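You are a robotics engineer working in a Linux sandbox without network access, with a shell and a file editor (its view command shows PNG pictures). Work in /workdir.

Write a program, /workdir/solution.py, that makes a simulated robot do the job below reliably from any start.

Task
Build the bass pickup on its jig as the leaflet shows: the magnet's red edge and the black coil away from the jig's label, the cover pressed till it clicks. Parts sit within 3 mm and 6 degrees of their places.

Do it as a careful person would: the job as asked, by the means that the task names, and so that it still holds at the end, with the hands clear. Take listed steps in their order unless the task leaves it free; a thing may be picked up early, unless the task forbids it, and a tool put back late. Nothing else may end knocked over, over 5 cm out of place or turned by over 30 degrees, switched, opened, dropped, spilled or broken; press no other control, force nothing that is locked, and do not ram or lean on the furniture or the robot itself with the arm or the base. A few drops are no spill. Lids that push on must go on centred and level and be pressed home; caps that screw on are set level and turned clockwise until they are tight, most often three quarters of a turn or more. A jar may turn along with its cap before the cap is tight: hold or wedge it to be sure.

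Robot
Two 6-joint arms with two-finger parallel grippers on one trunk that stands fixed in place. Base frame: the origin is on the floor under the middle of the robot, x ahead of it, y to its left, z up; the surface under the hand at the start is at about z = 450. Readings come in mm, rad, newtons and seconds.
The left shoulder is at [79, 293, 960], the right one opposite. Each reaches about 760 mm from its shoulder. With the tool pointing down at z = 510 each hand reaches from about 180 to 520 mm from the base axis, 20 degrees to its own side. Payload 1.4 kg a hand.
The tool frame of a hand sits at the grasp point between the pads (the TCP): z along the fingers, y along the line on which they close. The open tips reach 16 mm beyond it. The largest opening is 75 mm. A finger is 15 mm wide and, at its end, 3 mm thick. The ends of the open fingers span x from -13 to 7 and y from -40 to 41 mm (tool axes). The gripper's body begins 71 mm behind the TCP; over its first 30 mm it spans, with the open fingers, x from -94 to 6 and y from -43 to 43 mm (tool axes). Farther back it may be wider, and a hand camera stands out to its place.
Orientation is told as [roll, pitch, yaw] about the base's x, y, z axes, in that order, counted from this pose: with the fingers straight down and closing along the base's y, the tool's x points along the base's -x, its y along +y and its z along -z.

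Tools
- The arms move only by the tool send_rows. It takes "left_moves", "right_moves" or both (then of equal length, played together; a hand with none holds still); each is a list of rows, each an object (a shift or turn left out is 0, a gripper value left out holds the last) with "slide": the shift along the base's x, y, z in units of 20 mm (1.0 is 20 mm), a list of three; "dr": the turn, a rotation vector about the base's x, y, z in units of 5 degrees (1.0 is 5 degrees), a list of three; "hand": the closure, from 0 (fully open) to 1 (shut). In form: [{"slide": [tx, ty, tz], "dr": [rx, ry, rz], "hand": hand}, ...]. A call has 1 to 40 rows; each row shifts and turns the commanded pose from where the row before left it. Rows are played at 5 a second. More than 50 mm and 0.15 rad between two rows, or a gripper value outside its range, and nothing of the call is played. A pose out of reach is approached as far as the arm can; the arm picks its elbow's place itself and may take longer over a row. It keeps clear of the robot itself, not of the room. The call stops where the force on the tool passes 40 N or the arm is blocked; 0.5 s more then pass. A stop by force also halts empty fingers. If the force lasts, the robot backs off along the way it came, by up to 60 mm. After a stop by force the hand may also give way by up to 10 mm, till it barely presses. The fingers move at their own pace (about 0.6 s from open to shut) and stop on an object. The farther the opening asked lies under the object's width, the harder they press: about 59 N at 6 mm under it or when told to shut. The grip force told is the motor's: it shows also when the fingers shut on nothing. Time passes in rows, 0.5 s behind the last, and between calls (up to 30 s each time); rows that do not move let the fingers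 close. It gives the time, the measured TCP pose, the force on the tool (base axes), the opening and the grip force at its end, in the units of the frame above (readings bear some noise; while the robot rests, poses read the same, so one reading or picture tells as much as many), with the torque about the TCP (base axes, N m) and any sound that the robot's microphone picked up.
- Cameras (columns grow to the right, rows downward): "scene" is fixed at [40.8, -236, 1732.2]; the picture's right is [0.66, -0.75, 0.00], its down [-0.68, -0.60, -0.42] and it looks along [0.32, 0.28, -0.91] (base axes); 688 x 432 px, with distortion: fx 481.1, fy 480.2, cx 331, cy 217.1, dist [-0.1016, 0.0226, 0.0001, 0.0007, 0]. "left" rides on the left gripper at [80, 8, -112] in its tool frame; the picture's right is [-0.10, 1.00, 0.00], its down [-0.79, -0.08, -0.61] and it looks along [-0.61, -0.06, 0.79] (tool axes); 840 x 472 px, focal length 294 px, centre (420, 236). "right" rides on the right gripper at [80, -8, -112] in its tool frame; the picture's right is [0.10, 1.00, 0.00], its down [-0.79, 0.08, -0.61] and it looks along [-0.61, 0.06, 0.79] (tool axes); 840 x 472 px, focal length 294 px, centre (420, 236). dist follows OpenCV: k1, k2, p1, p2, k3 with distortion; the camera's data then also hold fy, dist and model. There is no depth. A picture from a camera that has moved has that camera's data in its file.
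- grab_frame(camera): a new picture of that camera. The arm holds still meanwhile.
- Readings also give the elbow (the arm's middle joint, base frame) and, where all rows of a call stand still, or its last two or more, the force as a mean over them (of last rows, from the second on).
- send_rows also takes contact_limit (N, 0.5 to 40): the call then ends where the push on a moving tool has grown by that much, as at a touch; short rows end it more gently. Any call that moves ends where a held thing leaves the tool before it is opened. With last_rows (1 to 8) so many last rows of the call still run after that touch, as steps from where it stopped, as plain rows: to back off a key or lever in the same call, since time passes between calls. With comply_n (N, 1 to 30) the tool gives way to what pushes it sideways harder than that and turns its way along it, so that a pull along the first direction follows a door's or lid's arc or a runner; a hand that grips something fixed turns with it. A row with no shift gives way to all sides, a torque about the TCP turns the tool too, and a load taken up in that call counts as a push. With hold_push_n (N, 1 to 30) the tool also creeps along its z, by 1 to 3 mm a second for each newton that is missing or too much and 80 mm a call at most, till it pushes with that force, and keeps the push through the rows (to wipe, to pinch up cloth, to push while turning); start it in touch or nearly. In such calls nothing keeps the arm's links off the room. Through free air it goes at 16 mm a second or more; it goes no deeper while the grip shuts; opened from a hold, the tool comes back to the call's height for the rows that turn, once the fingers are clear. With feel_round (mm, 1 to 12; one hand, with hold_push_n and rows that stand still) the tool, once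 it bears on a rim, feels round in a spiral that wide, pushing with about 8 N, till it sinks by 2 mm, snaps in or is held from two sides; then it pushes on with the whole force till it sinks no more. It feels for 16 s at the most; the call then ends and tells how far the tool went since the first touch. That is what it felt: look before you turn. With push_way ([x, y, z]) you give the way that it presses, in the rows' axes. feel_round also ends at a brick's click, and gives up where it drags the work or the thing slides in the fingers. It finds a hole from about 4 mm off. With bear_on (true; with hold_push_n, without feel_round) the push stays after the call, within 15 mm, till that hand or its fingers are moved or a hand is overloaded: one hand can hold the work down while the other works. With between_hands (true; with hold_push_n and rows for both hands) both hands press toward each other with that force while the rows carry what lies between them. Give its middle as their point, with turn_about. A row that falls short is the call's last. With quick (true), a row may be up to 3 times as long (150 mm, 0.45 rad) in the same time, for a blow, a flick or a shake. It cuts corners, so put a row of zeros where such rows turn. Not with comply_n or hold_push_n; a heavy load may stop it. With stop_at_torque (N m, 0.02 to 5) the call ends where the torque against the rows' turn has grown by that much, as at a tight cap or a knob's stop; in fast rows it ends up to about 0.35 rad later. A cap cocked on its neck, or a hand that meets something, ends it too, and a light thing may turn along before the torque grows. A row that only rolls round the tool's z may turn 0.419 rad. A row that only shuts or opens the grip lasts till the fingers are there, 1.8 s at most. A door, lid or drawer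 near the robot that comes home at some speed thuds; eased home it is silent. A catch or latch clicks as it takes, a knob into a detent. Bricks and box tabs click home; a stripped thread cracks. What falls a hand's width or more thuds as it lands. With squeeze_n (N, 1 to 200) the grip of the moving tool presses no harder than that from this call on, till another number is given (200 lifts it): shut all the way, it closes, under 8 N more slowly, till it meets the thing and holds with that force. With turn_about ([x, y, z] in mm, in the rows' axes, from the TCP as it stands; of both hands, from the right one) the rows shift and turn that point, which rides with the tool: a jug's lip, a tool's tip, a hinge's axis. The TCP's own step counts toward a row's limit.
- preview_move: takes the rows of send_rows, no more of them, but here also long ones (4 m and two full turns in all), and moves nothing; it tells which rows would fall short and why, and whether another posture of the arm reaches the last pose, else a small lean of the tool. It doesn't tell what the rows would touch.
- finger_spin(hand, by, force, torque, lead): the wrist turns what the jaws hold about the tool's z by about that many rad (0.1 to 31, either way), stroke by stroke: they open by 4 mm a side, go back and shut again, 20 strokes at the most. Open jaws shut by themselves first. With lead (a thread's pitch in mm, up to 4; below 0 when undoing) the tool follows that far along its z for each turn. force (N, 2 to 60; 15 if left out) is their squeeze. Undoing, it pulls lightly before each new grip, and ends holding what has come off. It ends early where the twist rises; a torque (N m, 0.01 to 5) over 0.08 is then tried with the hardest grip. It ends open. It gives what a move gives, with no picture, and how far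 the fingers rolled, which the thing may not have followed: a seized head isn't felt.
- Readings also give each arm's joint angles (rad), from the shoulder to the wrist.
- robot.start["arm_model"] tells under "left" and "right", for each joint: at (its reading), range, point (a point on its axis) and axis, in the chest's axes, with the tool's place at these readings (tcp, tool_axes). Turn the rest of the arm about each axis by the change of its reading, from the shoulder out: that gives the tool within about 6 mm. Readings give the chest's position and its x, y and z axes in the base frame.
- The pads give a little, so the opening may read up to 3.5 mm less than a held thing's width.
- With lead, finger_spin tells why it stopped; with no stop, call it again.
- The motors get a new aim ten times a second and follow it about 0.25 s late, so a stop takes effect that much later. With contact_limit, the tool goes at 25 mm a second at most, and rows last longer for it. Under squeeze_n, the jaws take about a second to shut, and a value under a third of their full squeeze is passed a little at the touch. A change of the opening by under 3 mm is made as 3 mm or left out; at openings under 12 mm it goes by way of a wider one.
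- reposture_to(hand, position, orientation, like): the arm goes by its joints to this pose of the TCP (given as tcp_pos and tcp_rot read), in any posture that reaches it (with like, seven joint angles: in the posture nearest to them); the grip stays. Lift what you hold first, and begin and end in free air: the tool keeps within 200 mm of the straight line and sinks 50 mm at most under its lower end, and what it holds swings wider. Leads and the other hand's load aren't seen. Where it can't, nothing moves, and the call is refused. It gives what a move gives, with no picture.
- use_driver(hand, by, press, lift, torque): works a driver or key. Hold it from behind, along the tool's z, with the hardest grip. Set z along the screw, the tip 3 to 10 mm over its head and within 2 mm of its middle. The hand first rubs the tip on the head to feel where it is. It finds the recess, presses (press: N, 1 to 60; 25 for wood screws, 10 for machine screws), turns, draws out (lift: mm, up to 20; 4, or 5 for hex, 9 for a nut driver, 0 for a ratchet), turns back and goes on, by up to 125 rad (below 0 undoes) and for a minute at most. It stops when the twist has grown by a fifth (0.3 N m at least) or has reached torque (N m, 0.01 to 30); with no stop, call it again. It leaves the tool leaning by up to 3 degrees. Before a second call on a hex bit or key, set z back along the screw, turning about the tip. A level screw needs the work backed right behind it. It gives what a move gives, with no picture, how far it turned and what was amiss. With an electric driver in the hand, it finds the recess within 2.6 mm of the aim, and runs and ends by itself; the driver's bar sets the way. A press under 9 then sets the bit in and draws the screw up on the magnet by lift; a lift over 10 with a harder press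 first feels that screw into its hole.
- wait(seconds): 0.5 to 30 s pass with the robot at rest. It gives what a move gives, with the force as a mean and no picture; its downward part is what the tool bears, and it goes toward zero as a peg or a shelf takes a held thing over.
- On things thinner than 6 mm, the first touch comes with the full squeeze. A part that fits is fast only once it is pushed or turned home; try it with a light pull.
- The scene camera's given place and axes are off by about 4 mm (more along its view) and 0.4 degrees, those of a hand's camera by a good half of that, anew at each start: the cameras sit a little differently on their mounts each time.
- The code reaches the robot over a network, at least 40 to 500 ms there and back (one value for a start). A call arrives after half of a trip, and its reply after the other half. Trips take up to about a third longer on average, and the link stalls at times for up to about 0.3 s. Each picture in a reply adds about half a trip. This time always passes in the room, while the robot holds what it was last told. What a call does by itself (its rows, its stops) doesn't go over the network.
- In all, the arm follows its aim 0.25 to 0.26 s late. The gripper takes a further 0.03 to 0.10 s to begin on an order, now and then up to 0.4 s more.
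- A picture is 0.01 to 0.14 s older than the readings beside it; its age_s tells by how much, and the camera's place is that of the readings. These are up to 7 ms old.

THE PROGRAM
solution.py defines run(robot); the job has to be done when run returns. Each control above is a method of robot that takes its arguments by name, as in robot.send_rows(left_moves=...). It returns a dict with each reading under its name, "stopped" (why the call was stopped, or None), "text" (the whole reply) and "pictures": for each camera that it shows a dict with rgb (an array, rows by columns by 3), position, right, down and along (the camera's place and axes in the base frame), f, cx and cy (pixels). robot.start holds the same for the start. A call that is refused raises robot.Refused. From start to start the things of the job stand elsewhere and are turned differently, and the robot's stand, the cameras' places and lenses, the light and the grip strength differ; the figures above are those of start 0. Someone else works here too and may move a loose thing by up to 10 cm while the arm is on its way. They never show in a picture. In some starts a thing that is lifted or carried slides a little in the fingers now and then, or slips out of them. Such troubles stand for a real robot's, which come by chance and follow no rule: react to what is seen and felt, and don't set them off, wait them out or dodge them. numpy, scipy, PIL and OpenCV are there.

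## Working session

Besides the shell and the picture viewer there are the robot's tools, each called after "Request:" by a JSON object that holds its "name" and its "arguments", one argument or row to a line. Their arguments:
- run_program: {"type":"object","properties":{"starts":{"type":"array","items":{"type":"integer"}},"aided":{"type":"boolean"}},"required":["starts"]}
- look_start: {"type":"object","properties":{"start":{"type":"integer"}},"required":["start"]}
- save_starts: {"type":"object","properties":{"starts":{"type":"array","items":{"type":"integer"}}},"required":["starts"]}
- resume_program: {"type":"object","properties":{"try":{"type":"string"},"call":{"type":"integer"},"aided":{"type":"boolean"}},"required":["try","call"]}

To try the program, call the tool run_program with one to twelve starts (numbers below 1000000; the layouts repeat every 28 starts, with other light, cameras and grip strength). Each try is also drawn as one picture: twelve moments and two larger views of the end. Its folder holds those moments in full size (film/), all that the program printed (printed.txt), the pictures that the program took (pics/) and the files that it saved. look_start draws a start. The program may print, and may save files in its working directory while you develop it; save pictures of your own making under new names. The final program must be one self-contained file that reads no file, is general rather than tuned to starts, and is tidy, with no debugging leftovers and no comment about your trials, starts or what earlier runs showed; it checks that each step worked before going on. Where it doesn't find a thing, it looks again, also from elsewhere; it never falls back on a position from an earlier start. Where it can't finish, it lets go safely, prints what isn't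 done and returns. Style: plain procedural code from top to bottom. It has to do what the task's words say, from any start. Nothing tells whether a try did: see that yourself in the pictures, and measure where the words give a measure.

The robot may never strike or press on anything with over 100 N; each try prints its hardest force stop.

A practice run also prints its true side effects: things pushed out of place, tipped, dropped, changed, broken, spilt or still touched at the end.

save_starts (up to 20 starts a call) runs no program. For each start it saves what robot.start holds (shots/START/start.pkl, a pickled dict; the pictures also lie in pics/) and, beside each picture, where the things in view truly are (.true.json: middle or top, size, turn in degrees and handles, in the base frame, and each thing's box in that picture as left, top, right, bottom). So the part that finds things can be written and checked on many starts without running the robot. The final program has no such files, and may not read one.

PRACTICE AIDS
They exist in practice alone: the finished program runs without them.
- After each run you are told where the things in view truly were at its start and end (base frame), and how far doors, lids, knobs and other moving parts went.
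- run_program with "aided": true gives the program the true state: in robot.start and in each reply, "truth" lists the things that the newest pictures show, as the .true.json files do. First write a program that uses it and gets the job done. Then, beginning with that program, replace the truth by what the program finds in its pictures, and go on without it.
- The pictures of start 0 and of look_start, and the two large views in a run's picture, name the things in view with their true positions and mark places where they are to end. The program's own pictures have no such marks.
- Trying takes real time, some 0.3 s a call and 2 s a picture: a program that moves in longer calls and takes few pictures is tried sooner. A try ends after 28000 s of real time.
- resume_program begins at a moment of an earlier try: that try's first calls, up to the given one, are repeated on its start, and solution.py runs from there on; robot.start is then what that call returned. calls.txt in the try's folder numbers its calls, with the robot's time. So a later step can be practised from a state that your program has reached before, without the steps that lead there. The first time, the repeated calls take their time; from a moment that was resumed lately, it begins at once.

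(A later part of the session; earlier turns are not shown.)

```bash
cd /workdir && cat src/g_act.py
```

```text
# ---------------------------------------------------------------- looking and handling

SURVEY = (   # for the left hand: x, y, z, yaw and lean
    (260, 270, 880, 0, -8), (260, 80, 880, 0, -8), (380, 90, 880, 0, -3), (380, 290, 880, 0, -5),
    (500, 290, 870, 0, 0), (530, 110, 870, -10, 15), (540, 230, 860, -80, 10), (420, 130, 910, -90, 0),
    (290, 130, 880, -80, 10), (430, 150, 870, 55, 0), (430, 60, 850, -90, 10), (420, 30, 840, -80, 30),
    (420, 40, 850, -20, 20), (400, 40, 880, 40, 15))
CARRY_Z = BENCH_Z + 56       # everything on the bench is lower than this
HOVER = 4.0
ENTRY_AIMS = (0, 0, 0.8, -0.8, 1.6, -1.6)   # along the line of sight, where the camera judges worst
IN_HAND = spread([0.5, 0.15, 1.0], [0.5, 2.0, 0.5])
SLIPPED = spread([2.5, 0.3, 2.5], [0.7, 5.0, 0.7])
PRESENT = {"pole": 0.15}     # the share of its edges that shows a thing to be there


def lowest_point(hand, tool):
    points = gripper_at(tool, ARMS[hand]["opening"])
    if JOB["held"]:
        corners = box_corners(JOB["held"]["shape"]["boxes"]).reshape(-1, 3)
        points = np.vstack([points, carry(tool @ JOB["held"]["grip"], corners)])
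    return points[:, 2].min()


def raised(hand, tool):
    """The pose above this one at which the hand and its load clear everything."""
    return shift(z=max(CARRY_Z - lowest_point(hand, tool), 0)) @ tool


def swing_to(hand, pose, opening=None):
    """Moves over everything on the bench, evenly in the joints."""
    if lowest_point(hand, tool_pose(hand)) < CARRY_Z - 6:
        slide_to(hand, raised(hand, tool_pose(hand)), 8)
    ARMS[hand]["bias"] = np.zeros(6)
    here, there = true_joints(hand), joints_for(hand, pose)
    if np.isnan(there).any():
        return False
    count = 2 + int(max(1.6 * row_size(row_between(tool_at(hand, here), pose)), abs(there - here).max() / 0.1))
    path = np.linspace(here, there, count + 1)[1:]
    higher = joints_for(hand, np.array([raised(hand, tool_at(hand, q)) for q in path]))
    return follow(hand, np.where(np.isnan(higher).any(1)[:, None], path, higher), opening)


def park(hand):
    swing_to(hand, hand_pose(270, SIDE[hand] * 420, 970, 0, 0), FULL_OPENING)


def use(hand):
    """Clears the other hand away."""
    for other in SIDE:
        if other != hand and tool_pose(other)[2, 3] < 950:
            park(other)


def take_view(hand):
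    reply = JOB["robot"].grab_frame(camera=hand)
    listen(reply)
    return make_view(hand, reply["pictures"][hand])


def survey():
    """Tours the bench with both cameras, each time a little differently, and gives the views."""
    views = []
    for hand, side in SIDE.items():
        use(hand)
        for k, stop in enumerate(SURVEY):
            x, y, z, yaw, lean = stop + RNG.uniform(-1, 1, 5) * [10, 25, 5, 10, 3] * (JOB["setbacks"] > 0)
            swing_to(hand, hand_pose(x, side * y, z, rad(side * yaw), rad(lean)), FULL_OPENING * (k % 4 == 0))
            views.append(take_view(hand))
    return views


def near_things(view):
    return [thing for thing in THINGS.values()
            if thing is not JOB["held"] and norm(thing["pose"][:3, 3] - view["pose"][:3, 3]) < 380]


def fit_held(view):
    """Measures how the held thing lies in the fingers, unless the camera is level with it."""
    held, tool, bias = JOB["held"], view["tool"], view["bias"]
    eye = carry(inv(held["first grip"]), camera_mount(view["hand"])[:3, 3])
    if held["kind"] != "pole" and eye[2] - held["shape"]["size"][2] < 0.2 * norm(eye):
        held.update(pose=tool @ held["grip"], score=0.0)
        return
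    view["bias"] = np.zeros(6)
    place_view(view)
    inward = twist_map(inv(held["first grip"]))
    held.update(pose=view["tool"] @ held["grip"], prior=view["tool"] @ held["first grip"],
                spread=inward @ IN_HAND @ inward.T)
    twist, held["score"] = search([view], held, inward @ SLIPPED @ inward.T, (MEDIUM, FINE), 600, 20)
    held["pose"] = held["pose"] @ twist_pose(twist)
    adjust([view], [held], (2, 1.5, 1.5), looseness=1e-3)
    held["grip"] = inv(view["tool"]) @ held["pose"]
    view["bias"] = bias
    place_view(view)
    held["pose"] = tool @ held["grip"]


def look(hand, sought=None, scope=1.0):
    """Takes a picture and corrects by it the hand's pose, the held thing's and that of a sought thing.

    Gives the share of the sought thing's edges that the picture shows.
    """
    view = JOB["view"] = take_view(hand)
    if JOB["held"]:
        fit_held(view)
    adjust([view], [thing for thing in near_things(view) if thing is not sought], (5, 3, 2, 1.5), looseness=3)
    score = 0.0
    if sought:
        twist, score = search([view], sought, sought["freedom"] * 0.1 * scope ** 2 + KNOWN, (MEDIUM, FINE), 900, 25)
        if score > PRESENT.get(sought["kind"], 0.45):
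            sought["pose"] = sought["pose"] @ twist_pose(twist)
            sought["spread"] = sought["freedom"]
            adjust([view], near_things(view), (2, 1.5), looseness=3)
            settle(sought)
    ARMS[hand]["bias"] = view["bias"]
    if JOB["held"]:
        JOB["held"]["pose"] = view["tool"] @ JOB["held"]["grip"]
    return score


def still_there(hand, thing, scope=1.0):
    return look(hand, thing, scope) > PRESENT.get(thing["kind"], 0.45)


def holding(hand):
    """Whether the fingers' opening still fits the held thing; if not, it counts as lost."""
    if JOB["held"] and not -4.5 < ARMS[hand]["opening"] - JOB["held"]["width"] < 2.5:
        JOB["let_go"][JOB["held"]["name"]] = work_pose(hand)
        JOB["held"] = None
    return JOB["held"] is not None


def hover_over(hand, pose, height):
    """Slides the work frame to this height over a pose, on the line that the shoulder takes down to it."""
    q = joints_for(hand, pose @ inv(work_frame()))
    if np.isnan(q).any():
        return False
    q[1] += height / joint_effects(hand, q)[1, 2]
    return slide_to(hand, tool_at(hand, q))


def line_up(hand, base, offset, hover, tolerance, slack):
    """Looks and nudges until the work frame hovers so high over a pose, on the line that the shoulder takes to it.

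    The pose is an offset from a base thing. The tolerance holds across that line, the slack along it; both
    are eased from look to look. Tells whether they were met.
    """
    held = JOB["held"]
    span = 20 if not held else held["shape"]["size"][0] * (held["kind"] != "pole")
    blocked = 0
    for count in range(24):
        if held:
            look(hand)
        if blocked > 2 or not (holding(hand) if held else still_there(hand, base, 0.5)):
            return False
        goal, here = base["pose"] @ offset, work_pose(hand)
        turn = Rotation.from_matrix(goal[:3, :3] @ here[:3, :3].T).as_rotvec()
        effects = joint_effects(hand, true_joints(hand)) * [1, 1, 1, span] * STEERED[:, None]
        change = np.linalg.lstsq(effects.T, np.r_[(goal - here)[:3, 3], span * turn[2]], rcond=None)[0]
        across = change[3:] @ effects[3:]
        across -= effects[1] * across[2] / effects[1, 2]
        miss, high, ease = norm(across[:2]) + abs(across[3]), (here - goal)[2, 3] - hover, 1.06 ** count
        trace(count, miss, high, turn, across)
        if miss > 9 or norm(turn[:2]) > rad(3.5) * ease:
            hover_over(hand, goal, hover)
        elif abs(high) > slack * ease:
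            blocked += not dip(hand, high - np.sign(high)) and high > 0
        elif miss > tolerance * ease:
            needed = abs(change) * norm(effects, axis=1) > 0.35 * tolerance * ease
            nudge(hand, np.clip(change, -0.012, 0.012) * needed * WRIST)
        else:
            return True
    return False


def pick(thing, plan):
    """Looks at the thing, straddles it, looks again and grips it. Tells whether it is held."""
    hand, approach = plan["hand"], plan["approach"]
    thing["pose"] = plan["pose"]
    settle(thing)
    use(hand)
    if not swing_to(hand, raised(hand, thing["pose"] @ approach), plan["opening"]):
        return False
    if not still_there(hand, thing):
        return False
    top = carry(thing["pose"], box_corners(thing["shape"]["boxes"]).reshape(-1, 3))[:, 2].max()
    for height, tolerance, slack in ((top + 5 - lowest_point(hand, thing["pose"] @ approach), plan["gap"] / 3, 3.5),
                                     (0, 1.2, 2.2 if thing["kind"] == "pole" else 1.4)):
        tool = shift(z=height) @ thing["pose"] @ approach
        slide_to(hand, tool)
        if not line_up(hand, thing, inv(thing["pose"]) @ tool @ work_frame(), 0, tolerance, slack):
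            return False
    off = pose_twist(inv(work_pose(hand)) @ thing["pose"] @ approach @ work_frame())
    grip = work_frame() @ twist_pose(off * [1, 0, 1, 0, 1, 0]) @ inv(plan["grasp"] @ work_frame())
    set_fingers(hand, 0)
    thing.update({"grip": grip, "first grip": grip, "width": plan["width"], "hand": hand, "home": thing["pose"]})
    JOB["held"] = thing
    if holding(hand):
        slide_to(hand, raised(hand, tool_pose(hand)), 6)
    return holding(hand)


def height_over(hand, base, offset):
    """How high the held thing's underside is over its place."""
    return (inv(base["pose"] @ offset) @ work_pose(hand))[2, 3]


def tool_for(base, offset, height):
    return base["pose"] @ offset @ shift(z=height) @ inv(work_frame())


def lower_on(hand, base, offset, step):
    """Lines the held thing up over its guides and lowers it onto them. Tells whether it went on."""
    entry = offset @ shift(z=step["entry"])
    return (hover_over(hand, base["pose"] @ entry, HOVER + 1)
            and line_up(hand, base, entry, HOVER, step["tolerance"], 2.7)
            and dip(hand, height_over(hand, base, entry) + 1.5))


def hook_on(hand, base, offset, step):
    """Hooks the held frame's far corner over its guide, draws it against the guide and lowers the rest.

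    Tells whether it went on.
    """
    entry = offset @ shift(z=step["entry"])
    q, axes = joints_for(hand, tool_for(base, entry, 0)), (base["pose"] @ entry)[:2, :2]
    gripped = inv(work_frame())[:2, 3] / JOB["held"]["shape"]["size"][:2]
    corners = [np.array([i, j]) for i in BOTH for j in BOTH if gripped @ [i, j] < 0]
    corner = min(corners, key=lambda corner: abs(wrist_move(hand, q, axes @ corner * -9)[1] - 1))
    hooked = entry @ twist_pose([*4 * corner, 0, -corner[1] * rad(4.5), corner[0] * rad(2.7), 0])
    if not (hover_over(hand, base["pose"] @ hooked, 9) and line_up(hand, base, hooked, 8, step["tolerance"], 2.5)):
        return False
    beyond = base["pose"] @ entry @ shift(*-5 * corner)
    strokes = 1 + int(max(wrist_move(hand, q, axes @ corner * -9)[1], 0) / 3)
    for stroke in range(strokes, 1, -1):
        dip(hand, height_over(hand, base, entry) - 2)
        draw(hand, (beyond - work_pose(hand))[:3, 3] / stroke)
    dip(hand, height_over(hand, base, entry) - 2)
    for _ in range(3):
        draw(hand, (beyond - work_pose(hand))[:3, 3])
        if dip(hand, height_over(hand, base, entry) + 1.5):
            return True
        dip(hand, -0.8)
    return False


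def enter(hand, base, offset, step):
    """Sets the held thing on its guides and takes it down them. Tells whether it is seen to have gone down."""
    if not (hook_on if step["kind"] == "ring" else lower_on)(hand, base, offset, step):
        return False
    slide_to(hand, tool_for(base, offset, step["drop"] - 1.5), 2)
    look(hand)
    return holding(hand) and height_over(hand, base, offset) < step["entry"] - 1.5


def let_go(hand, pose):
    """Opens the fingers as far as there is room, and lifts them away. The thing is expected to stay at the pose."""
    held = JOB["held"]
    openings = np.minimum(held["width"] + np.array([10, 7, 5]), FULL_OPENING)
    room = clearance(np.tile(shift(z=2) @ tool_pose(hand), (3, 1, 1)), openings, held)
    JOB["let_go"][held["name"]] = work_pose(hand)
    set_fingers(hand, openings[np.minimum(room, 1).argmax()])
    JOB["held"] = None
    held.update(pose=pose, freedom=STANDING if held["kind"] == "pole" else ON_BENCH)
    settle(held)
    if is_on_edge(held):
        slide_to(hand, tool_pose(hand) @ shift(z=-25))
    slide_to(hand, raised(hand, tool_pose(hand)), 5)


def place(hand, offset, step):
    """Sets the held thing on the guides of its step and lets go. Tells whether it got there."""
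    held, base = JOB["held"], THINGS[step["on"]]
    if not swing_to(hand, raised(hand, tool_for(base, offset, step["entry"] + 10))):
        return False
    for aside in ENTRY_AIMS:
        if not holding(hand):
            return False
        look(hand)
        if enter(hand, base, offset @ shift(*aside * held["grip"][0, :2]), step):
            let_go(hand, base["pose"] @ offset)
            return True
        if holding(hand):
            slide_to(hand, shift(z=step["entry"] + 12 - height_over(hand, base, offset)) @ tool_pose(hand))
    return False


def set_down(hand, spots):
    """Lays the held thing on the first spot that can be reached, or else on whatever is below it.

    Tells whether it lies on one of the spots.
    """
    for spot in spots:
        if holding(hand) and within_reach(hand, spot @ inv(work_frame())):
            if swing_to(hand, raised(hand, spot @ inv(work_frame()))):
                look(hand)
                if holding(hand) and slide_to(hand, shift(z=-1.5) @ spot @ inv(work_frame())) and holding(hand):
                    let_go(hand, spot)
                    return True
    if holding(hand):
        dip(hand, lowest_point(hand, tool_pose(hand)) - BENCH_Z)
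    if holding(hand):
        let_go(hand, work_pose(hand))
    return False


def push_home(thing, force):
    """Presses on the thing's highest part with shut fingertips. Gives the hand that did it, or None."""
    boxes = thing["shape"]["boxes"]
    boxes = boxes[(boxes[:, 3:5] - boxes[:, :2]).min(1) > 5]
    tops = np.c_[(boxes[:, :2] + boxes[:, 3:5]) / 2, boxes[:, 5]]
    spot = tops[carry(thing["pose"], tops)[:, 2].argmax()]
    options = []
    for hand in SIDE:
        for offset in [hand_pose(*spot, rad(yaw), rad(lean)) for yaw in range(0, 360, 15) for lean in range(-10, 31, 5)]:
            tool = thing["pose"] @ offset @ inv(work_frame())
            cost = pose_cost(hand, (shift(z=6) @ tool)[None], 0)[0]
            if np.isfinite(cost) and not np.isnan(joints_for(hand, tool)).any():
                options.append((cost + abs(joint_effects(hand, joints_for(hand, tool))[3:, 2]).max() / 20, hand, offset))
    if not options:
        return None
    _, hand, offset = min(options, key=lambda option: option[0])
    use(hand)
    swing_to(hand, raised(hand, tool_for(thing, offset, 0)), 0)
    look(hand)
    if hover_over(hand, thing["pose"] @ offset, 8) and line_up(hand, thing, offset, 6, 1.5, 3):
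        dip(hand, 10)
        press(hand, force)
    slide_to(hand, raised(hand, tool_pose(hand)), 5)
    set_fingers(hand, FULL_OPENING)
    return hand
```

```bash
cd /workdir && cat src/a_head.py src/b_arm.py src/c_shapes.py
```

```text
"""Builds the bass pickup on its jig, guided by the two hand cameras.

Lengths are in mm, angles in rad, poses are 4x4 matrices in the base frame.
A part's own frame lies in the middle of its underside, x along its length.
"""
import cv2
import numpy as np
from scipy import fft
from scipy.linalg import block_diag
from scipy.spatial.transform import Rotation

inv = np.linalg.inv
norm = np.linalg.norm
rad = np.radians
RNG = np.random.default_rng(0)
UP = np.array([0.0, 0.0, 1.0])
BENCH_Z = 740.0
SIDE = {"left": 1, "right": -1}

JOB = {}      # the robot, its last reply and the progress of the work
ARMS = {}     # per hand: command, readings and calibration
THINGS = {}   # per name: shape and pose of all that has been found


# ---------------------------------------------------------------- geometry

def shift(x=0.0, y=0.0, z=0.0):
    pose = np.eye(4)
    pose[:3, 3] = x, y, z
    return pose


def spin(axis, angle):
    """Rotation about the x (0), y (1) or z (2) axis; angle may be an array."""
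    pose = np.tile(np.eye(4), np.shape(angle) + (1, 1))
    i, j = (axis + 1) % 3, (axis + 2) % 3
    pose[..., i, i] = pose[..., j, j] = np.cos(angle)
    pose[..., j, i] = np.sin(angle)
    pose[..., i, j] = -np.sin(angle)
    return pose


def twist_pose(twist):
    """Pose (or poses) from a shift and a rotation vector."""
    twist = np.asarray(twist, float)
    pose = np.tile(np.eye(4), twist.shape[:-1] + (1, 1))
    pose[..., :3, :3] = Rotation.from_rotvec(twist[..., 3:]).as_matrix()
    pose[..., :3, 3] = twist[..., :3]
    return pose


def pose_twist(pose):
    return np.r_[pose[:3, 3], Rotation.from_matrix(pose[:3, :3]).as_rotvec()]


def twist_map(pose):
    """The matrix that turns twists in the pose's own frame into twists in the frame that it is given in."""
    turn = pose[:3, :3]
    return np.block([[turn, np.cross(pose[:3, 3], turn.T).T], [0 * turn, turn]])


def carry(pose, points):
    """Points of a pose's frame in the frame that it is given in; a stack of poses gives a stack of them."""
    points = np.asarray(points, float) @ np.swapaxes(pose[..., :3, :3], -1, -2)
    return points + (pose[:3, 3] if pose.ndim == 2 else pose[..., None, :3, 3])


def heading(pose):
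    return np.arctan2(pose[1, 0], pose[0, 0])


def on_bench(x, y, yaw=0.0, height=0.0):
    return shift(x, y, BENCH_Z + height) @ spin(2, yaw)


def spread(mm, degrees):
    """Covariance of a pose from its standard deviations (one or three each)."""
    return np.diag(np.r_[np.ones(3) * mm, rad(np.ones(3) * degrees)] ** 2)


# ---------------------------------------------------------------- the arms

SHOULDER_OUT, UPPER_ARM, FOREARM, WRIST_LINK = 20.0, 264.0, (245.0, 60.0), 74.0
WRIST_TO_TCP = np.array([44.0, 0.0, 166.3])
JOINT_LOW = np.array([-2.58, -1.535, 0.035, -1.535, 0.035, -2.059])
JOINT_HIGH = np.array([2.58, 2.059, 3.054, 1.535, 3.106, 2.059])
POINTING_DOWN = np.diag([-1.0, 1.0, -1.0, 1.0])
FULL_OPENING = 75.0

FRICTION = rad([0.4, 0.5, 1.0, 1.25, 1.1, 0.8])       # how far a moving joint trails its command
LOAD_FRICTION = rad([0.0, 0.125, 0.0, 0.0, 0.0, 0.0])  # and how much more for each N m
DROOP = rad([0.0, 0.1, 0.3, 0.0, 0.0, 0.0])           # middle of that band
BACKLASH = rad([0.065, 0.0, 0.0, 0.0, 0.065, 0.03])   # reading minus link, by the side that is driven
FLEX = np.array([0.12, 0.04, 0.04, 0.04, 0.05, 0.05])
STIFFNESS = np.array([80, 80, 80, 10, 10, 10])        # N m for each rad of command beyond the joint
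RESTING = rad([0.2, -0.1, -0.3, 0.0, 0.37, 0.3])      # command less reading at which a joint does not creep
PULSE = np.array([1.8, 1.55, 1.5, 1.25, 1.4, 1.25])   # the shortest pulse that moves a joint, in units of its friction
STEERED = np.array([0, 1, 0, 1, 1, 1])                # the joints that make fine corrections
WRIST = np.array([0, 0, 0, 1, 1, 1])

# An arm's errors: six each of joint offsets, sag under load, camera mount and root.
USUAL_ERRORS = np.r_[np.zeros(6), rad([0, 0.06, 0.03, 0.45, 0.75, 0]), np.zeros(6), 0, 0, -1.5, 0, rad(-0.7), 0]
ERROR_SPREAD = np.r_[rad([2, 1, 1, 2.5, 2, 2]), rad([0.001, 0.06, 0.12, 0.3, 0.4, 0.001]),
                     2.2, 2.2, 2.8, rad([0.3, 0.3, 0.3]), 3, 2, 3, rad([0.25, 0.5, 0.001])]


def arm_root(hand, as_read=False):
    return ARMS[hand]["root"] @ twist_pose(ARMS[hand]["errors"][18:] * (not as_read))


def arm_chain(hand, q, as_read=False):
    """Tool pose at joint angles q (or a stack of them), with a point on each joint's axis and the axis."""
    side, q = SIDE[hand], np.transpose(q)
    links = ((arm_root(hand, as_read), 2, q[0]),
             (shift(SHOULDER_OUT), 1, q[1]),
             (shift(z=UPPER_ARM), 1, q[2] - np.pi / 2),
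             (shift(FOREARM[0], 0, FOREARM[1]), 1, q[3]),
             (shift(WRIST_LINK), 2, side * (q[4] - np.pi / 2)),
             (np.eye(4), 0, q[5]))
    pose, points, axes = np.eye(4), [], []
    for link, axis, angle in links:
        pose = pose @ link @ spin(axis, angle)
        points.append(pose[..., :3, 3])
        axes.append(pose[..., :3, axis])
    axes[4] = axes[4] * side
    return pose @ spin(1, np.pi / 2) @ shift(*WRIST_TO_TCP), np.array(points), np.array(axes)


def tool_at(hand, q, as_read=False):
    return arm_chain(hand, q, as_read)[0]


def joints_for(hand, pose, as_read=False):
    """Joint angles for one tool pose or a stack of them; NaN where out of reach."""
    pose = inv(arm_root(hand, as_read)) @ pose
    turn = pose[..., :3, :3]
    wrist = pose[..., :3, 3] - turn @ WRIST_TO_TCP
    swing = np.arctan2(wrist[..., 1], wrist[..., 0])
    local = spin(2, -swing)[..., :3, :3] @ turn
    sideways = np.arcsin(np.clip(local[..., 1, 2], -1, 1))
    pitch = np.arctan2(-local[..., 2, 2], local[..., 0, 2])
    rest = (spin(2, -sideways) @ spin(1, -pitch))[..., :3, :3] @ local
    roll = np.arctan2(rest[..., 2, 1], rest[..., 1, 1])
    out = np.hypot(wrist[..., 0], wrist[..., 1]) - SHOULDER_OUT - WRIST_LINK * np.cos(pitch)
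    up = wrist[..., 2] + WRIST_LINK * np.sin(pitch)
    span = np.hypot(out, up)
    cosine = (UPPER_ARM ** 2 + span ** 2 - norm(FOREARM) ** 2) / (2 * UPPER_ARM * span)
    shoulder = np.arctan2(out, up) - np.arccos(np.where(abs(cosine) <= 1, cosine, np.nan))
    forearm = np.arctan2(FOREARM[1], FOREARM[0]) - np.arctan2(
        up - UPPER_ARM * np.cos(shoulder), out - UPPER_ARM * np.sin(shoulder))
    return np.stack([swing, shoulder, forearm - shoulder + np.pi / 2, pitch - forearm,
                     np.pi / 2 + SIDE[hand] * sideways, roll], -1)


def joint_room(q):
    """Angle left to the nearest joint limit or to the stretched elbow; -1 out of reach."""
    room = np.minimum(q - JOINT_LOW, JOINT_HIGH - q).min(-1)
    return np.nan_to_num(np.minimum(room, (q[..., 2] - 0.45) / 2), nan=-1.0)


def gravity_load(hand, q):
    """Weight moment on each joint, in N m."""
    pose, points, axes = arm_chain(hand, q)
    masses = ((1, 1.4, (points[1] + points[2]) / 2), (2, 1.0, (points[2] + points[3]) / 2),
              (3, 0.45, points[4]), (5, 0.8, carry(pose, [-35, 0, -100])))
    load = np.zeros(6)
    for joint, mass, centre in masses:
        moment = np.cross(centre - points[:joint + 1], -0.00981 * mass * UP)
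        load[:joint + 1] += (moment * axes[:joint + 1]).sum(1)
    return load


def joint_error(hand, q):
    """True joint angles less those that are read, as far as calibrated."""
    errors = ARMS[hand]["errors"]
    return errors[:6] + errors[6:12] * gravity_load(hand, q)


def pose_as_read(hand, tools):
    """What the robot would read with its tool truly at this pose, or at a stack of them."""
    return tool_at(hand, joints_for(hand, tools) - joint_error(hand, ARMS[hand]["q"]), True)


def pose_from(position, angles):
    """A tool pose from the way in which the robot tells it."""
    pose = shift(*position)
    pose[:3, :3] = Rotation.from_euler("xyz", angles).as_matrix()
    return pose @ POINTING_DOWN


def friction(hand, q):
    return FRICTION + LOAD_FRICTION * abs(gravity_load(hand, q))


def read_joints(reply, hand):
    """The joint angles as read, refined by the tool's position, which is told more finely."""
    q = np.delete(reply[hand + "_joint angles"], 2) * [-SIDE[hand], 1, 1, 1, 1, -SIDE[hand]]
    tool, points, axes = arm_chain(hand, q, True)
    return q + np.linalg.pinv(np.cross(axes, tool[:3, 3] - points).T) @ (reply[hand + "_tcp_pos"] - tool[:3, 3])


def listen(reply):
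    JOB["clicked"] |= any(sound in reply["text"] for sound in ("click", "snap"))


def take_readings(reply):
    """Stores each arm's joint angles, freed of the give between motor and link."""
    JOB["reply"] = reply
    listen(reply)
    for hand, arm in ARMS.items():
        q = read_joints(reply, hand)
        lead = arm["command"] - q
        arm["q"] = q - BACKLASH * np.tanh(lead / (0.1 * FRICTION)) - FLEX * lead
        arm["opening"] = reply[hand + "_opening"]


def true_joints(hand):
    arm = ARMS[hand]
    return arm["q"] + joint_error(hand, arm["q"]) + arm["bias"]


def tool_pose(hand):
    return tool_at(hand, true_joints(hand))


def set_up(robot):
    JOB.clear()
    THINGS.clear()
    JOB.update(robot=robot, held=None, clicked=False, pressed=None, misses=[], setbacks=0, let_go={})
    start = robot.start
    for hand in SIDE:
        points = np.array(start["arm_model"][hand]["point"]) + start["chest position"]
        ARMS[hand] = {"root": shift(points[0, 0], points[0, 1], points[1, 2]), "errors": USUAL_ERRORS,
                      "bias": np.zeros(6), "pulse": np.tile(PULSE, (2, 1))}
        ARMS[hand]["command"] = read_joints(start, hand)
        tool = pose_from(start[hand + "_tcp_pos"], start[hand + "_tcp_rot"])
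        ARMS[hand]["mount"] = inv(tool) @ camera_pose(start["pictures"][hand])
    take_readings(start)
    reset_commands()


# ---------------------------------------------------------------- motion

def row_between(first, second):
    """The row from one pose to another, in the steps of 0.1 mm and 0.01 degrees in which rows are played."""
    turn = Rotation.from_matrix(second[:3, :3] @ first[:3, :3].T).as_rotvec(degrees=True)
    return {"slide": ((second - first)[:3, 3].round(1) / 20).tolist(), "dr": (turn.round(2) / 5).tolist()}


def after_row(pose, row):
    turned = twist_pose(np.r_[0, 0, 0, rad(row["dr"]) * 5]) @ pose
    turned[:3, 3] = pose[:3, 3] + np.array(row["slide"]) * 20
    return turned


def row_size(row):
    """A row's length as a share of the longest that is played."""
    return max(norm(row["slide"]) * 20 / 49, rad(norm(row["dr"]) * 5) / 0.147)


def reset_commands():
    """Sets each arm's command, which is unknown at the start and after a stop, to a pose just above the arm's."""
    robot = JOB["robot"]
    for hand, arm in ARMS.items():
        reply = JOB["reply"]
        position, angles = np.array(reply[hand + "_tcp_pos"]), reply[hand + "_tcp_rot"]
        try:
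            reply = robot.reposture_to(hand=hand, position=(position + 3 * UP).tolist(), orientation=list(angles))
            position = position + 3 * UP
        except robot.Refused:
            pass
        arm["sent"] = pose_from(position, angles)
        q = joints_for(hand, arm["sent"], True)
        arm["rest"] = arm["command"] = np.where(np.isnan(q), read_joints(reply, hand), q)
        take_readings(reply)


def play(hand, commands, opening=None):
    """Sends joint commands, in one row each or as many as it takes. Tells whether all were played."""
    arm = ARMS[hand]
    steps, last = [], arm["command"]
    for command in commands:
        command = np.clip(command, JOINT_LOW + 0.01, JOINT_HIGH - 0.01)
        command[2] = max(command[2], 0.36)
        count = 1 + int(1.1 * row_size(row_between(tool_at(hand, last), tool_at(hand, command))))
        steps += list(np.linspace(last, command, count + 1)[1:])
        last = command
    for first in range(0, len(steps), 40):
        rows = []
        for command in steps[first:first + 40]:
            rows.append(row_between(arm["sent"], tool_at(hand, command, True)))
            arm.update(command=command, sent=after_row(arm["sent"], rows[-1]))
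        if opening is not None:
            rows[0]["hand"] = float(np.clip(1 - opening / FULL_OPENING, 0, 1))
        reply = JOB["robot"].send_rows(**{hand + "_moves": rows})
        take_readings(reply)
        if reply["stopped"] or "out of reach" in reply["text"]:
            reset_commands()
            return False
    return True


def set_fingers(hand, opening):
    play(hand, [ARMS[hand]["command"]] * 6, opening)


def follow(hand, path, opening=None):
    """Moves along true joint angles, leading each joint by its friction, and lets the joints rest."""
    arm = ARMS[hand]
    if np.isnan(path).any():
        return False
    path = np.array([arm["q"]] + [q - joint_error(hand, q) - arm["bias"] for q in path])
    leads = np.clip(np.diff(path, axis=0) * len(path) / rad(0.3), -1, 1) * friction(hand, path[-1])
    commands = [path[0] - DROOP + 0.9 * leads[0]] + list(path[1:] - DROOP + leads)
    arm["rest"] = path[-1] + RESTING
    return play(hand, commands + [commands[-1]] * 2 + [(commands[-1] + arm["rest"]) / 2, arm["rest"]], opening)


def slide_to(hand, pose, step=3.0):
    """Moves the tool along a straight line, by about step mm a row."""
    here = tool_pose(hand)
    way = pose_twist(inv(here) @ pose)
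    count = 2 + int((norm(way[:3]) + 100 * norm(way[3:])) / step)
    return follow(hand, joints_for(hand, here @ twist_pose(np.linspace(0, 1, count + 1)[1:, None] * way)))


def nudge(hand, change):
    """Turns joints by fractions of a degree with one short pulse, and learns how strong a pulse they need."""
    arm = ARMS[hand]
    before, way, band = arm["q"], np.sign(change), friction(hand, arm["q"])
    index = (way > 0).astype(int), np.arange(6)
    pulse = before + way * (arm["pulse"][index] * band + 2.2 * abs(change)) - DROOP
    rest = np.where(way, before + change / 2 + RESTING, arm["rest"])
    play(hand, [np.where(way, pulse, rest), rest, rest])
    arm["rest"] = np.where(way, arm["q"] + RESTING, arm["rest"])
    arm["pulse"][index] += np.clip(way * (change - (arm["q"] - before)) / band, -0.12, 0.12)
    arm["pulse"] = np.clip(arm["pulse"], PULSE - 0.5, PULSE + 0.9)


def work_frame():
    """What is being steered, in the tool's frame: the held thing, or else the fingertips."""
    return JOB["held"]["grip"] if JOB["held"] else shift(z=FINGER_TIP)


def work_pose(hand):
    return tool_pose(hand) @ work_frame()


def joint_effects(hand, q):
    """How the work frame moves with each joint: along x, y and z, and about the upright."""
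    tool, points, axes = arm_chain(hand, q)
    return np.c_[np.cross(axes, (tool @ work_frame())[:3, 3] - points), axes[:, 2]]


def dip(hand, depth):
    """Lowers the work frame, or raises it, by the shoulder alone. Tells whether it went that far."""
    arm, way = ARMS[hand], np.sign(depth)
    goal, per_mm = work_pose(hand)[2, 3] - depth, -1 / joint_effects(hand, true_joints(hand))[1, 2]
    command = arm["rest"].copy()
    command[1] = arm["q"][1] - DROOP[1] + 0.6 * way * friction(hand, arm["q"])[1]
    for _ in range(int(abs(depth) / 1.5) + 9):
        command[1] += 1.5 * way * per_mm
        if not play(hand, np.linspace(arm["command"], command, 3)[1:]):
            return False
        arrived = way * (work_pose(hand)[2, 3] - goal) < 0
        if arrived:
            break
    command[1] = arm["q"][1] + RESTING[1]
    arm["rest"] = command
    play(hand, np.linspace(arm["command"], command, 4)[1:])
    return arrived


def wrist_move(hand, q, way):
    """The turns of the wrist's joints that take the work frame sideways, and how far it rises by them."""
    effects = joint_effects(hand, q)[3:]
    change = np.linalg.solve(effects[:, [0, 1, 3]].T, np.r_[way[:2], 0])
    return change, change @ effects[:, 2]


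def draw(hand, way):
    """Draws the work frame sideways by the wrist alone, which then goes on pulling at what has stopped it."""
    arm = ARMS[hand]
    change = wrist_move(hand, true_joints(hand), way)[0]
    arm["rest"] = arm["rest"].copy()
    arm["rest"][3:] = arm["q"][3:] + change + np.sign(change) * FRICTION[3:]
    play(hand, np.linspace(arm["command"], arm["rest"], 9)[1:])


def press(hand, force):
    """Pushes straight down, harder and harder, until just after a click or up to the force; then lets up."""
    arm = ARMS[hand]
    start, rest = work_pose(hand), arm["rest"]
    for push in np.arange(4, force + 1, 3):
        heard = JOB["clicked"]
        torques = -push / 1000 * joint_effects(hand, true_joints(hand))[:, 2]
        lead = torques / STIFFNESS
        command = rest + lead + np.clip(lead, -FRICTION, FRICTION) * (abs(torques) > 1)
        if not play(hand, list(np.linspace(arm["command"], command, 4)[1:]) + [command]):
            return
        if heard and push > 15 or norm((work_pose(hand) - start)[:2, 3]) > 8:
            break
    play(hand, np.linspace(arm["command"], rest, 7)[1:])


def hand_pose(x, y, z, yaw, lean):
    """Tool pose whose camera looks toward yaw, the hand leaning back by lean."""
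    return shift(x, y, z) @ spin(2, yaw) @ spin(1, -lean) @ POINTING_DOWN


def camera_pose(picture):
    axes = np.array([picture["right"], picture["down"], picture["along"]]).T
    pose = shift(*picture["position"])
    pose[:3, :3] = Rotation.from_matrix(axes).as_matrix()
    return pose


# ---------------------------------------------------------------- shapes
# Edges are rows of a point and a direction, boxes rows of two corners,
# posts rows of x, y, foot, top and radius.

def line(start, end, step=3.0):
    start, end = np.array(start, float), np.array(end, float)
    count = max(2, int(norm(end - start) / step))
    share = (np.arange(count)[:, None] + 1) / (count + 1)
    return np.hstack([start + share * (end - start), np.tile((end - start) / norm(end - start), (count, 1))])


def arc(x, y, z, radius, first=0.0, last=2 * np.pi, step=2.2):
    count = max(2, int(radius * (last - first) / step + 2.5))
    angle = first + (np.arange(count) + 0.5) / count * (last - first)
    c, s = np.cos(angle), np.sin(angle)
    return np.c_[x + radius * c, y + radius * s, np.full(count, z), -s, c, np.zeros(count)]


def outline(half_x, half_y, z, corner=0.0, x=0.0, y=0.0):
    a, b = half_x - corner, half_y - corner
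    edges = [line((x - a, y + s * half_y, z), (x + a, y + s * half_y, z)) for s in (-1, 1)]
    edges += [line((x + s * half_x, y - b, z), (x + s * half_x, y + b, z), 2.0) for s in (-1, 1)]
    if corner > 2:
        edges += [arc(x + i * a, y + j * b, z, corner, k * np.pi / 2, (k + 1) * np.pi / 2)
                  for k, (i, j) in enumerate(((1, 1), (-1, 1), (-1, -1), (1, -1)))]
    return np.vstack(edges)


def block_edges(half_x, half_y, foot, top, x=0.0, y=0.0):
    uprights = [line((x + i * half_x, y + j * half_y, foot), (x + i * half_x, y + j * half_y, top))
                for i in (-1, 1) for j in (-1, 1) if top - foot > 5]
    return np.vstack([outline(half_x, half_y, z, 0, x, y) for z in (foot, top)] + uprights)


def box(half_x, half_y, foot, top, x=0.0, y=0.0):
    return [x - half_x, y - half_y, foot, x + half_x, y + half_y, top]


def box_corners(boxes, margin=0.0):
    boxes = np.array(boxes, float) + np.repeat([-margin, margin], 3)
    return boxes[:, [[i, j, k] for i in (0, 3) for j in (1, 4) for k in (2, 5)]]


def shape_of(edges, boxes, posts=()):
    boxes = np.array(boxes, float)
    return {"edges": np.vstack(edges), "boxes": boxes, "posts": list(posts),
            "size": boxes[:, 3:].max(0)}


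def on_edge(shape):
    """The shape of a part that stands on one of its long sides."""
    _, half_y, top = shape["size"]
    pose = shift(0, top / 2, half_y) @ spin(0, np.pi / 2)
    corners = carry(pose, box_corners(shape["boxes"]))
    return shape_of([np.c_[carry(pose, shape["edges"][:, :3]), shape["edges"][:, 3:] @ pose[:3, :3].T]],
                    np.c_[corners.min(1), corners.max(1)])


POLE_RADIUS, POLE_HEIGHT = 4.8, 25.0
POLE_HOLES = (-28.5, -9.5, 9.5, 28.5)
BOTH = (-1, 1)
NO_EDGES = np.zeros((0, 6))

SHAPES = {
    "jig": shape_of(
        [block_edges(85, 45, 0, 16)] + [arc(i * 76.5, j * 36.5, 17, 3.4) for i in BOTH for j in BOTH],
        [box(85, 45, 0, 16)], [(i * 57, 0, 16, 24, 2) for i in BOTH]),
    "plate": shape_of(
        [block_edges(50, 28, 0, 2.5)] + [block_edges(7, 13, 0, 2.5, x=i * 57) for i in BOTH]
        + [arc(i * 57, 0, 2.5, 2.4) for i in BOTH] + [block_edges(44, 3, 2.5, 10.5, y=j * 21) for j in BOTH],
        [box(50.1, 28, 0, 2.6), box(64, 13, 0, 2.6)] + [box(44, 3, 2.5, 10.5, y=j * 21) for j in BOTH]
        + [box(2.5, 1.5, 2.5, 6, i * 19, j * 9) for i in BOTH for j in BOTH]
        + [box(1.3, 1.3, 2.5, 18, i * 40, j * 12) for i in BOTH for j in BOTH],
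        [(i * 40, j * 12, 3.5, 16, 2) for i in BOTH for j in BOTH]),
    "magnet": shape_of([block_edges(36, 6.5, 0, 8), line((-36, 2, 8), (36, 2, 8))], [box(36, 6.5, 0, 8)]),
    "coil": shape_of(
        [outline(45, 11.5, z, 6.5) for z in (0, 12)] + [arc(x, 0, 12, 4.9) for x in POLE_HOLES]
        + [arc(i * 40, 0, 12, 2.2) for i in BOTH],
        [box(45, 5, 0, 12), box(38.5, 11.5, 0, 12), box(43, 9.5, 0, 12)]),
    "pole": shape_of([NO_EDGES], [box(POLE_RADIUS, POLE_RADIUS, 0, POLE_HEIGHT)],
                     [(0, 0, 0, POLE_HEIGHT, POLE_RADIUS)]),
    "cover": shape_of(
        [outline(50, 28, z, 2) for z in (0, 23)] + [arc(x, j * 12, 23, 5.5) for x in POLE_HOLES for j in BOTH],
        [box(50, 28, 0, 23)]),
    "ring": shape_of(
        [outline(66, 37, z, 4) for z in (0, 11)] + [block_edges(50.5, 28.5, 0, 11)]
        + [arc(i * 57, 0, 11, 2.5) for i in BOTH],
        [box(7.75, 37, 0, 11, x=i * 58.25) for i in BOTH] + [box(66, 4.25, 0, 11, y=j * 32.75) for j in BOTH]),
    "rack": shape_of(
        [outline(68, 34, 12), outline(80, 34, 0)] + [outline(6, 34, 4, x=i * 74) for i in BOTH]
        + [arc(i * 74, 0, 5, 3.2) for i in BOTH] + [arc(x, j * 20, 12, 5.1) for x in (-54, -18, 18, 54) for j in BOTH],
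        [box(68, 34, 0, 12), box(80, 34, 0, 4)]),
    "rest": shape_of(
        [block_edges(5, 30, 0, 8, x=i * 30) for i in BOTH] + [outline(25, 6, 4)],
        [box(5, 30, 0, 8, x=i * 30) for i in BOTH] + [box(26, 6, 0, 4)]),
    "leaflet": shape_of([NO_EDGES], [box(5, 400, 0, 330, x=5)]),
}
SHAPES.update({kind + " on edge": on_edge(SHAPES[kind]) for kind in ("magnet", "coil", "cover")})

# How parts are gripped: points between the fingertips, the fingers' heading there, the width, a cost.
GRIPS = {
    "plate": [(x, 0, 4.5, 0, 48, (x / 22) ** 2) for x in (-32, -20, -10, 0, 10, 20, 32)]
    + [(x, j * 21, 5.5, 0, 6, 1 + (x / 22) ** 2) for x in (-29, -8, 0, 8, 29) for j in BOTH],
    "magnet": [(x, 0, 2, 0, 13, (x / 14) ** 2) for x in (-28, -19, -10, -4, 0, 4, 10, 19, 28)],
    "coil": [(x, 0, z, 0, 23, (x / 22) ** 2 + z / 10) for x in (-32, -20, -10, 0, 10, 20, 32) for z in (2.5, 7)],
    "pole": [(0, 0, 14.5, 0, 2 * POLE_RADIUS, 0)],
    "cover": [(x, 0, z, 0, 56, (x / 22) ** 2 + z / 10) for x in (-36, -22, -10, 0, 10, 22, 36) for z in (7, 15)],
    "ring": [(x, j * 32.75, z, 0, 8.5, (x / 22) ** 2 + z / 10)
             for x in (-36, -22, -10, 0, 10, 22, 36) for j in BOTH for z in (2, 6)]
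    + [(i * 58.25, y, 2, np.pi / 2, 15.5, 1 + (y / 22) ** 2) for i in BOTH for y in (-14, 0, 14)],
    "magnet on edge": [(x, 0, 5, 0, 8, (x / 22) ** 2) for x in (-20, -10, 0, 10, 20)],
    "coil on edge": [(x, 0, 12, 0, 12, (x / 22) ** 2) for x in (-20, -10, 0, 10, 20)],
    "cover on edge": [(x, 0, 44, 0, 23, (x / 22) ** 2) for x in (-20, -10, 0, 10, 20)],
}


# ---------------------------------------------------------------- the leaflet's steps

def step_of(name, kind, on, at, entry, drop, tolerance):
    """A part goes to a place on another.

    Its guides begin at the height entry and take it within the tolerance; it is let go at the height drop.
    """
    return {"name": name, "kind": kind, "on": on, "at": at, "entry": entry, "drop": drop, "tolerance": tolerance}


STEPS = [step_of("plate", "plate", "jig", (0, 0, 16), 12.5, 0, 0.9),
         step_of("magnet", "magnet", "plate", (0, 0, 2.5), 4, 0, 0.9),
         step_of("cream coil", "coil", "plate", (0, -12, 10.5), 8.5, 0, 0.8),
         step_of("black coil", "coil", "plate", (0, 12, 10.5), 8.5, 5.8, 0.8)]
STEPS += [step_of(f"pole in hole {k + 1} of the {coil}", "pole", coil, (x, 0, -8), 20, 12, 0.5)
          for coil in ("black coil", "cream coil") for k, x in enumerate(POLE_HOLES)]
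STEPS += [step_of("cover", "cover", "plate", (0, 0, 2.5), 20, 4, 1.0),
          step_of("ring", "ring", "cover", (0, 0, 0), 23, 18, 1.5)]
PUSHES = {"plate": 7, "coil": 7, "pole": 7, "cover": 34, "ring": 10}   # how hard a part may be pressed home


def done(step):
    return step["name"] in THINGS and not THINGS[step["name"]]["loose"]


def steps_left():
    return [step for step in STEPS if not done(step)]
```

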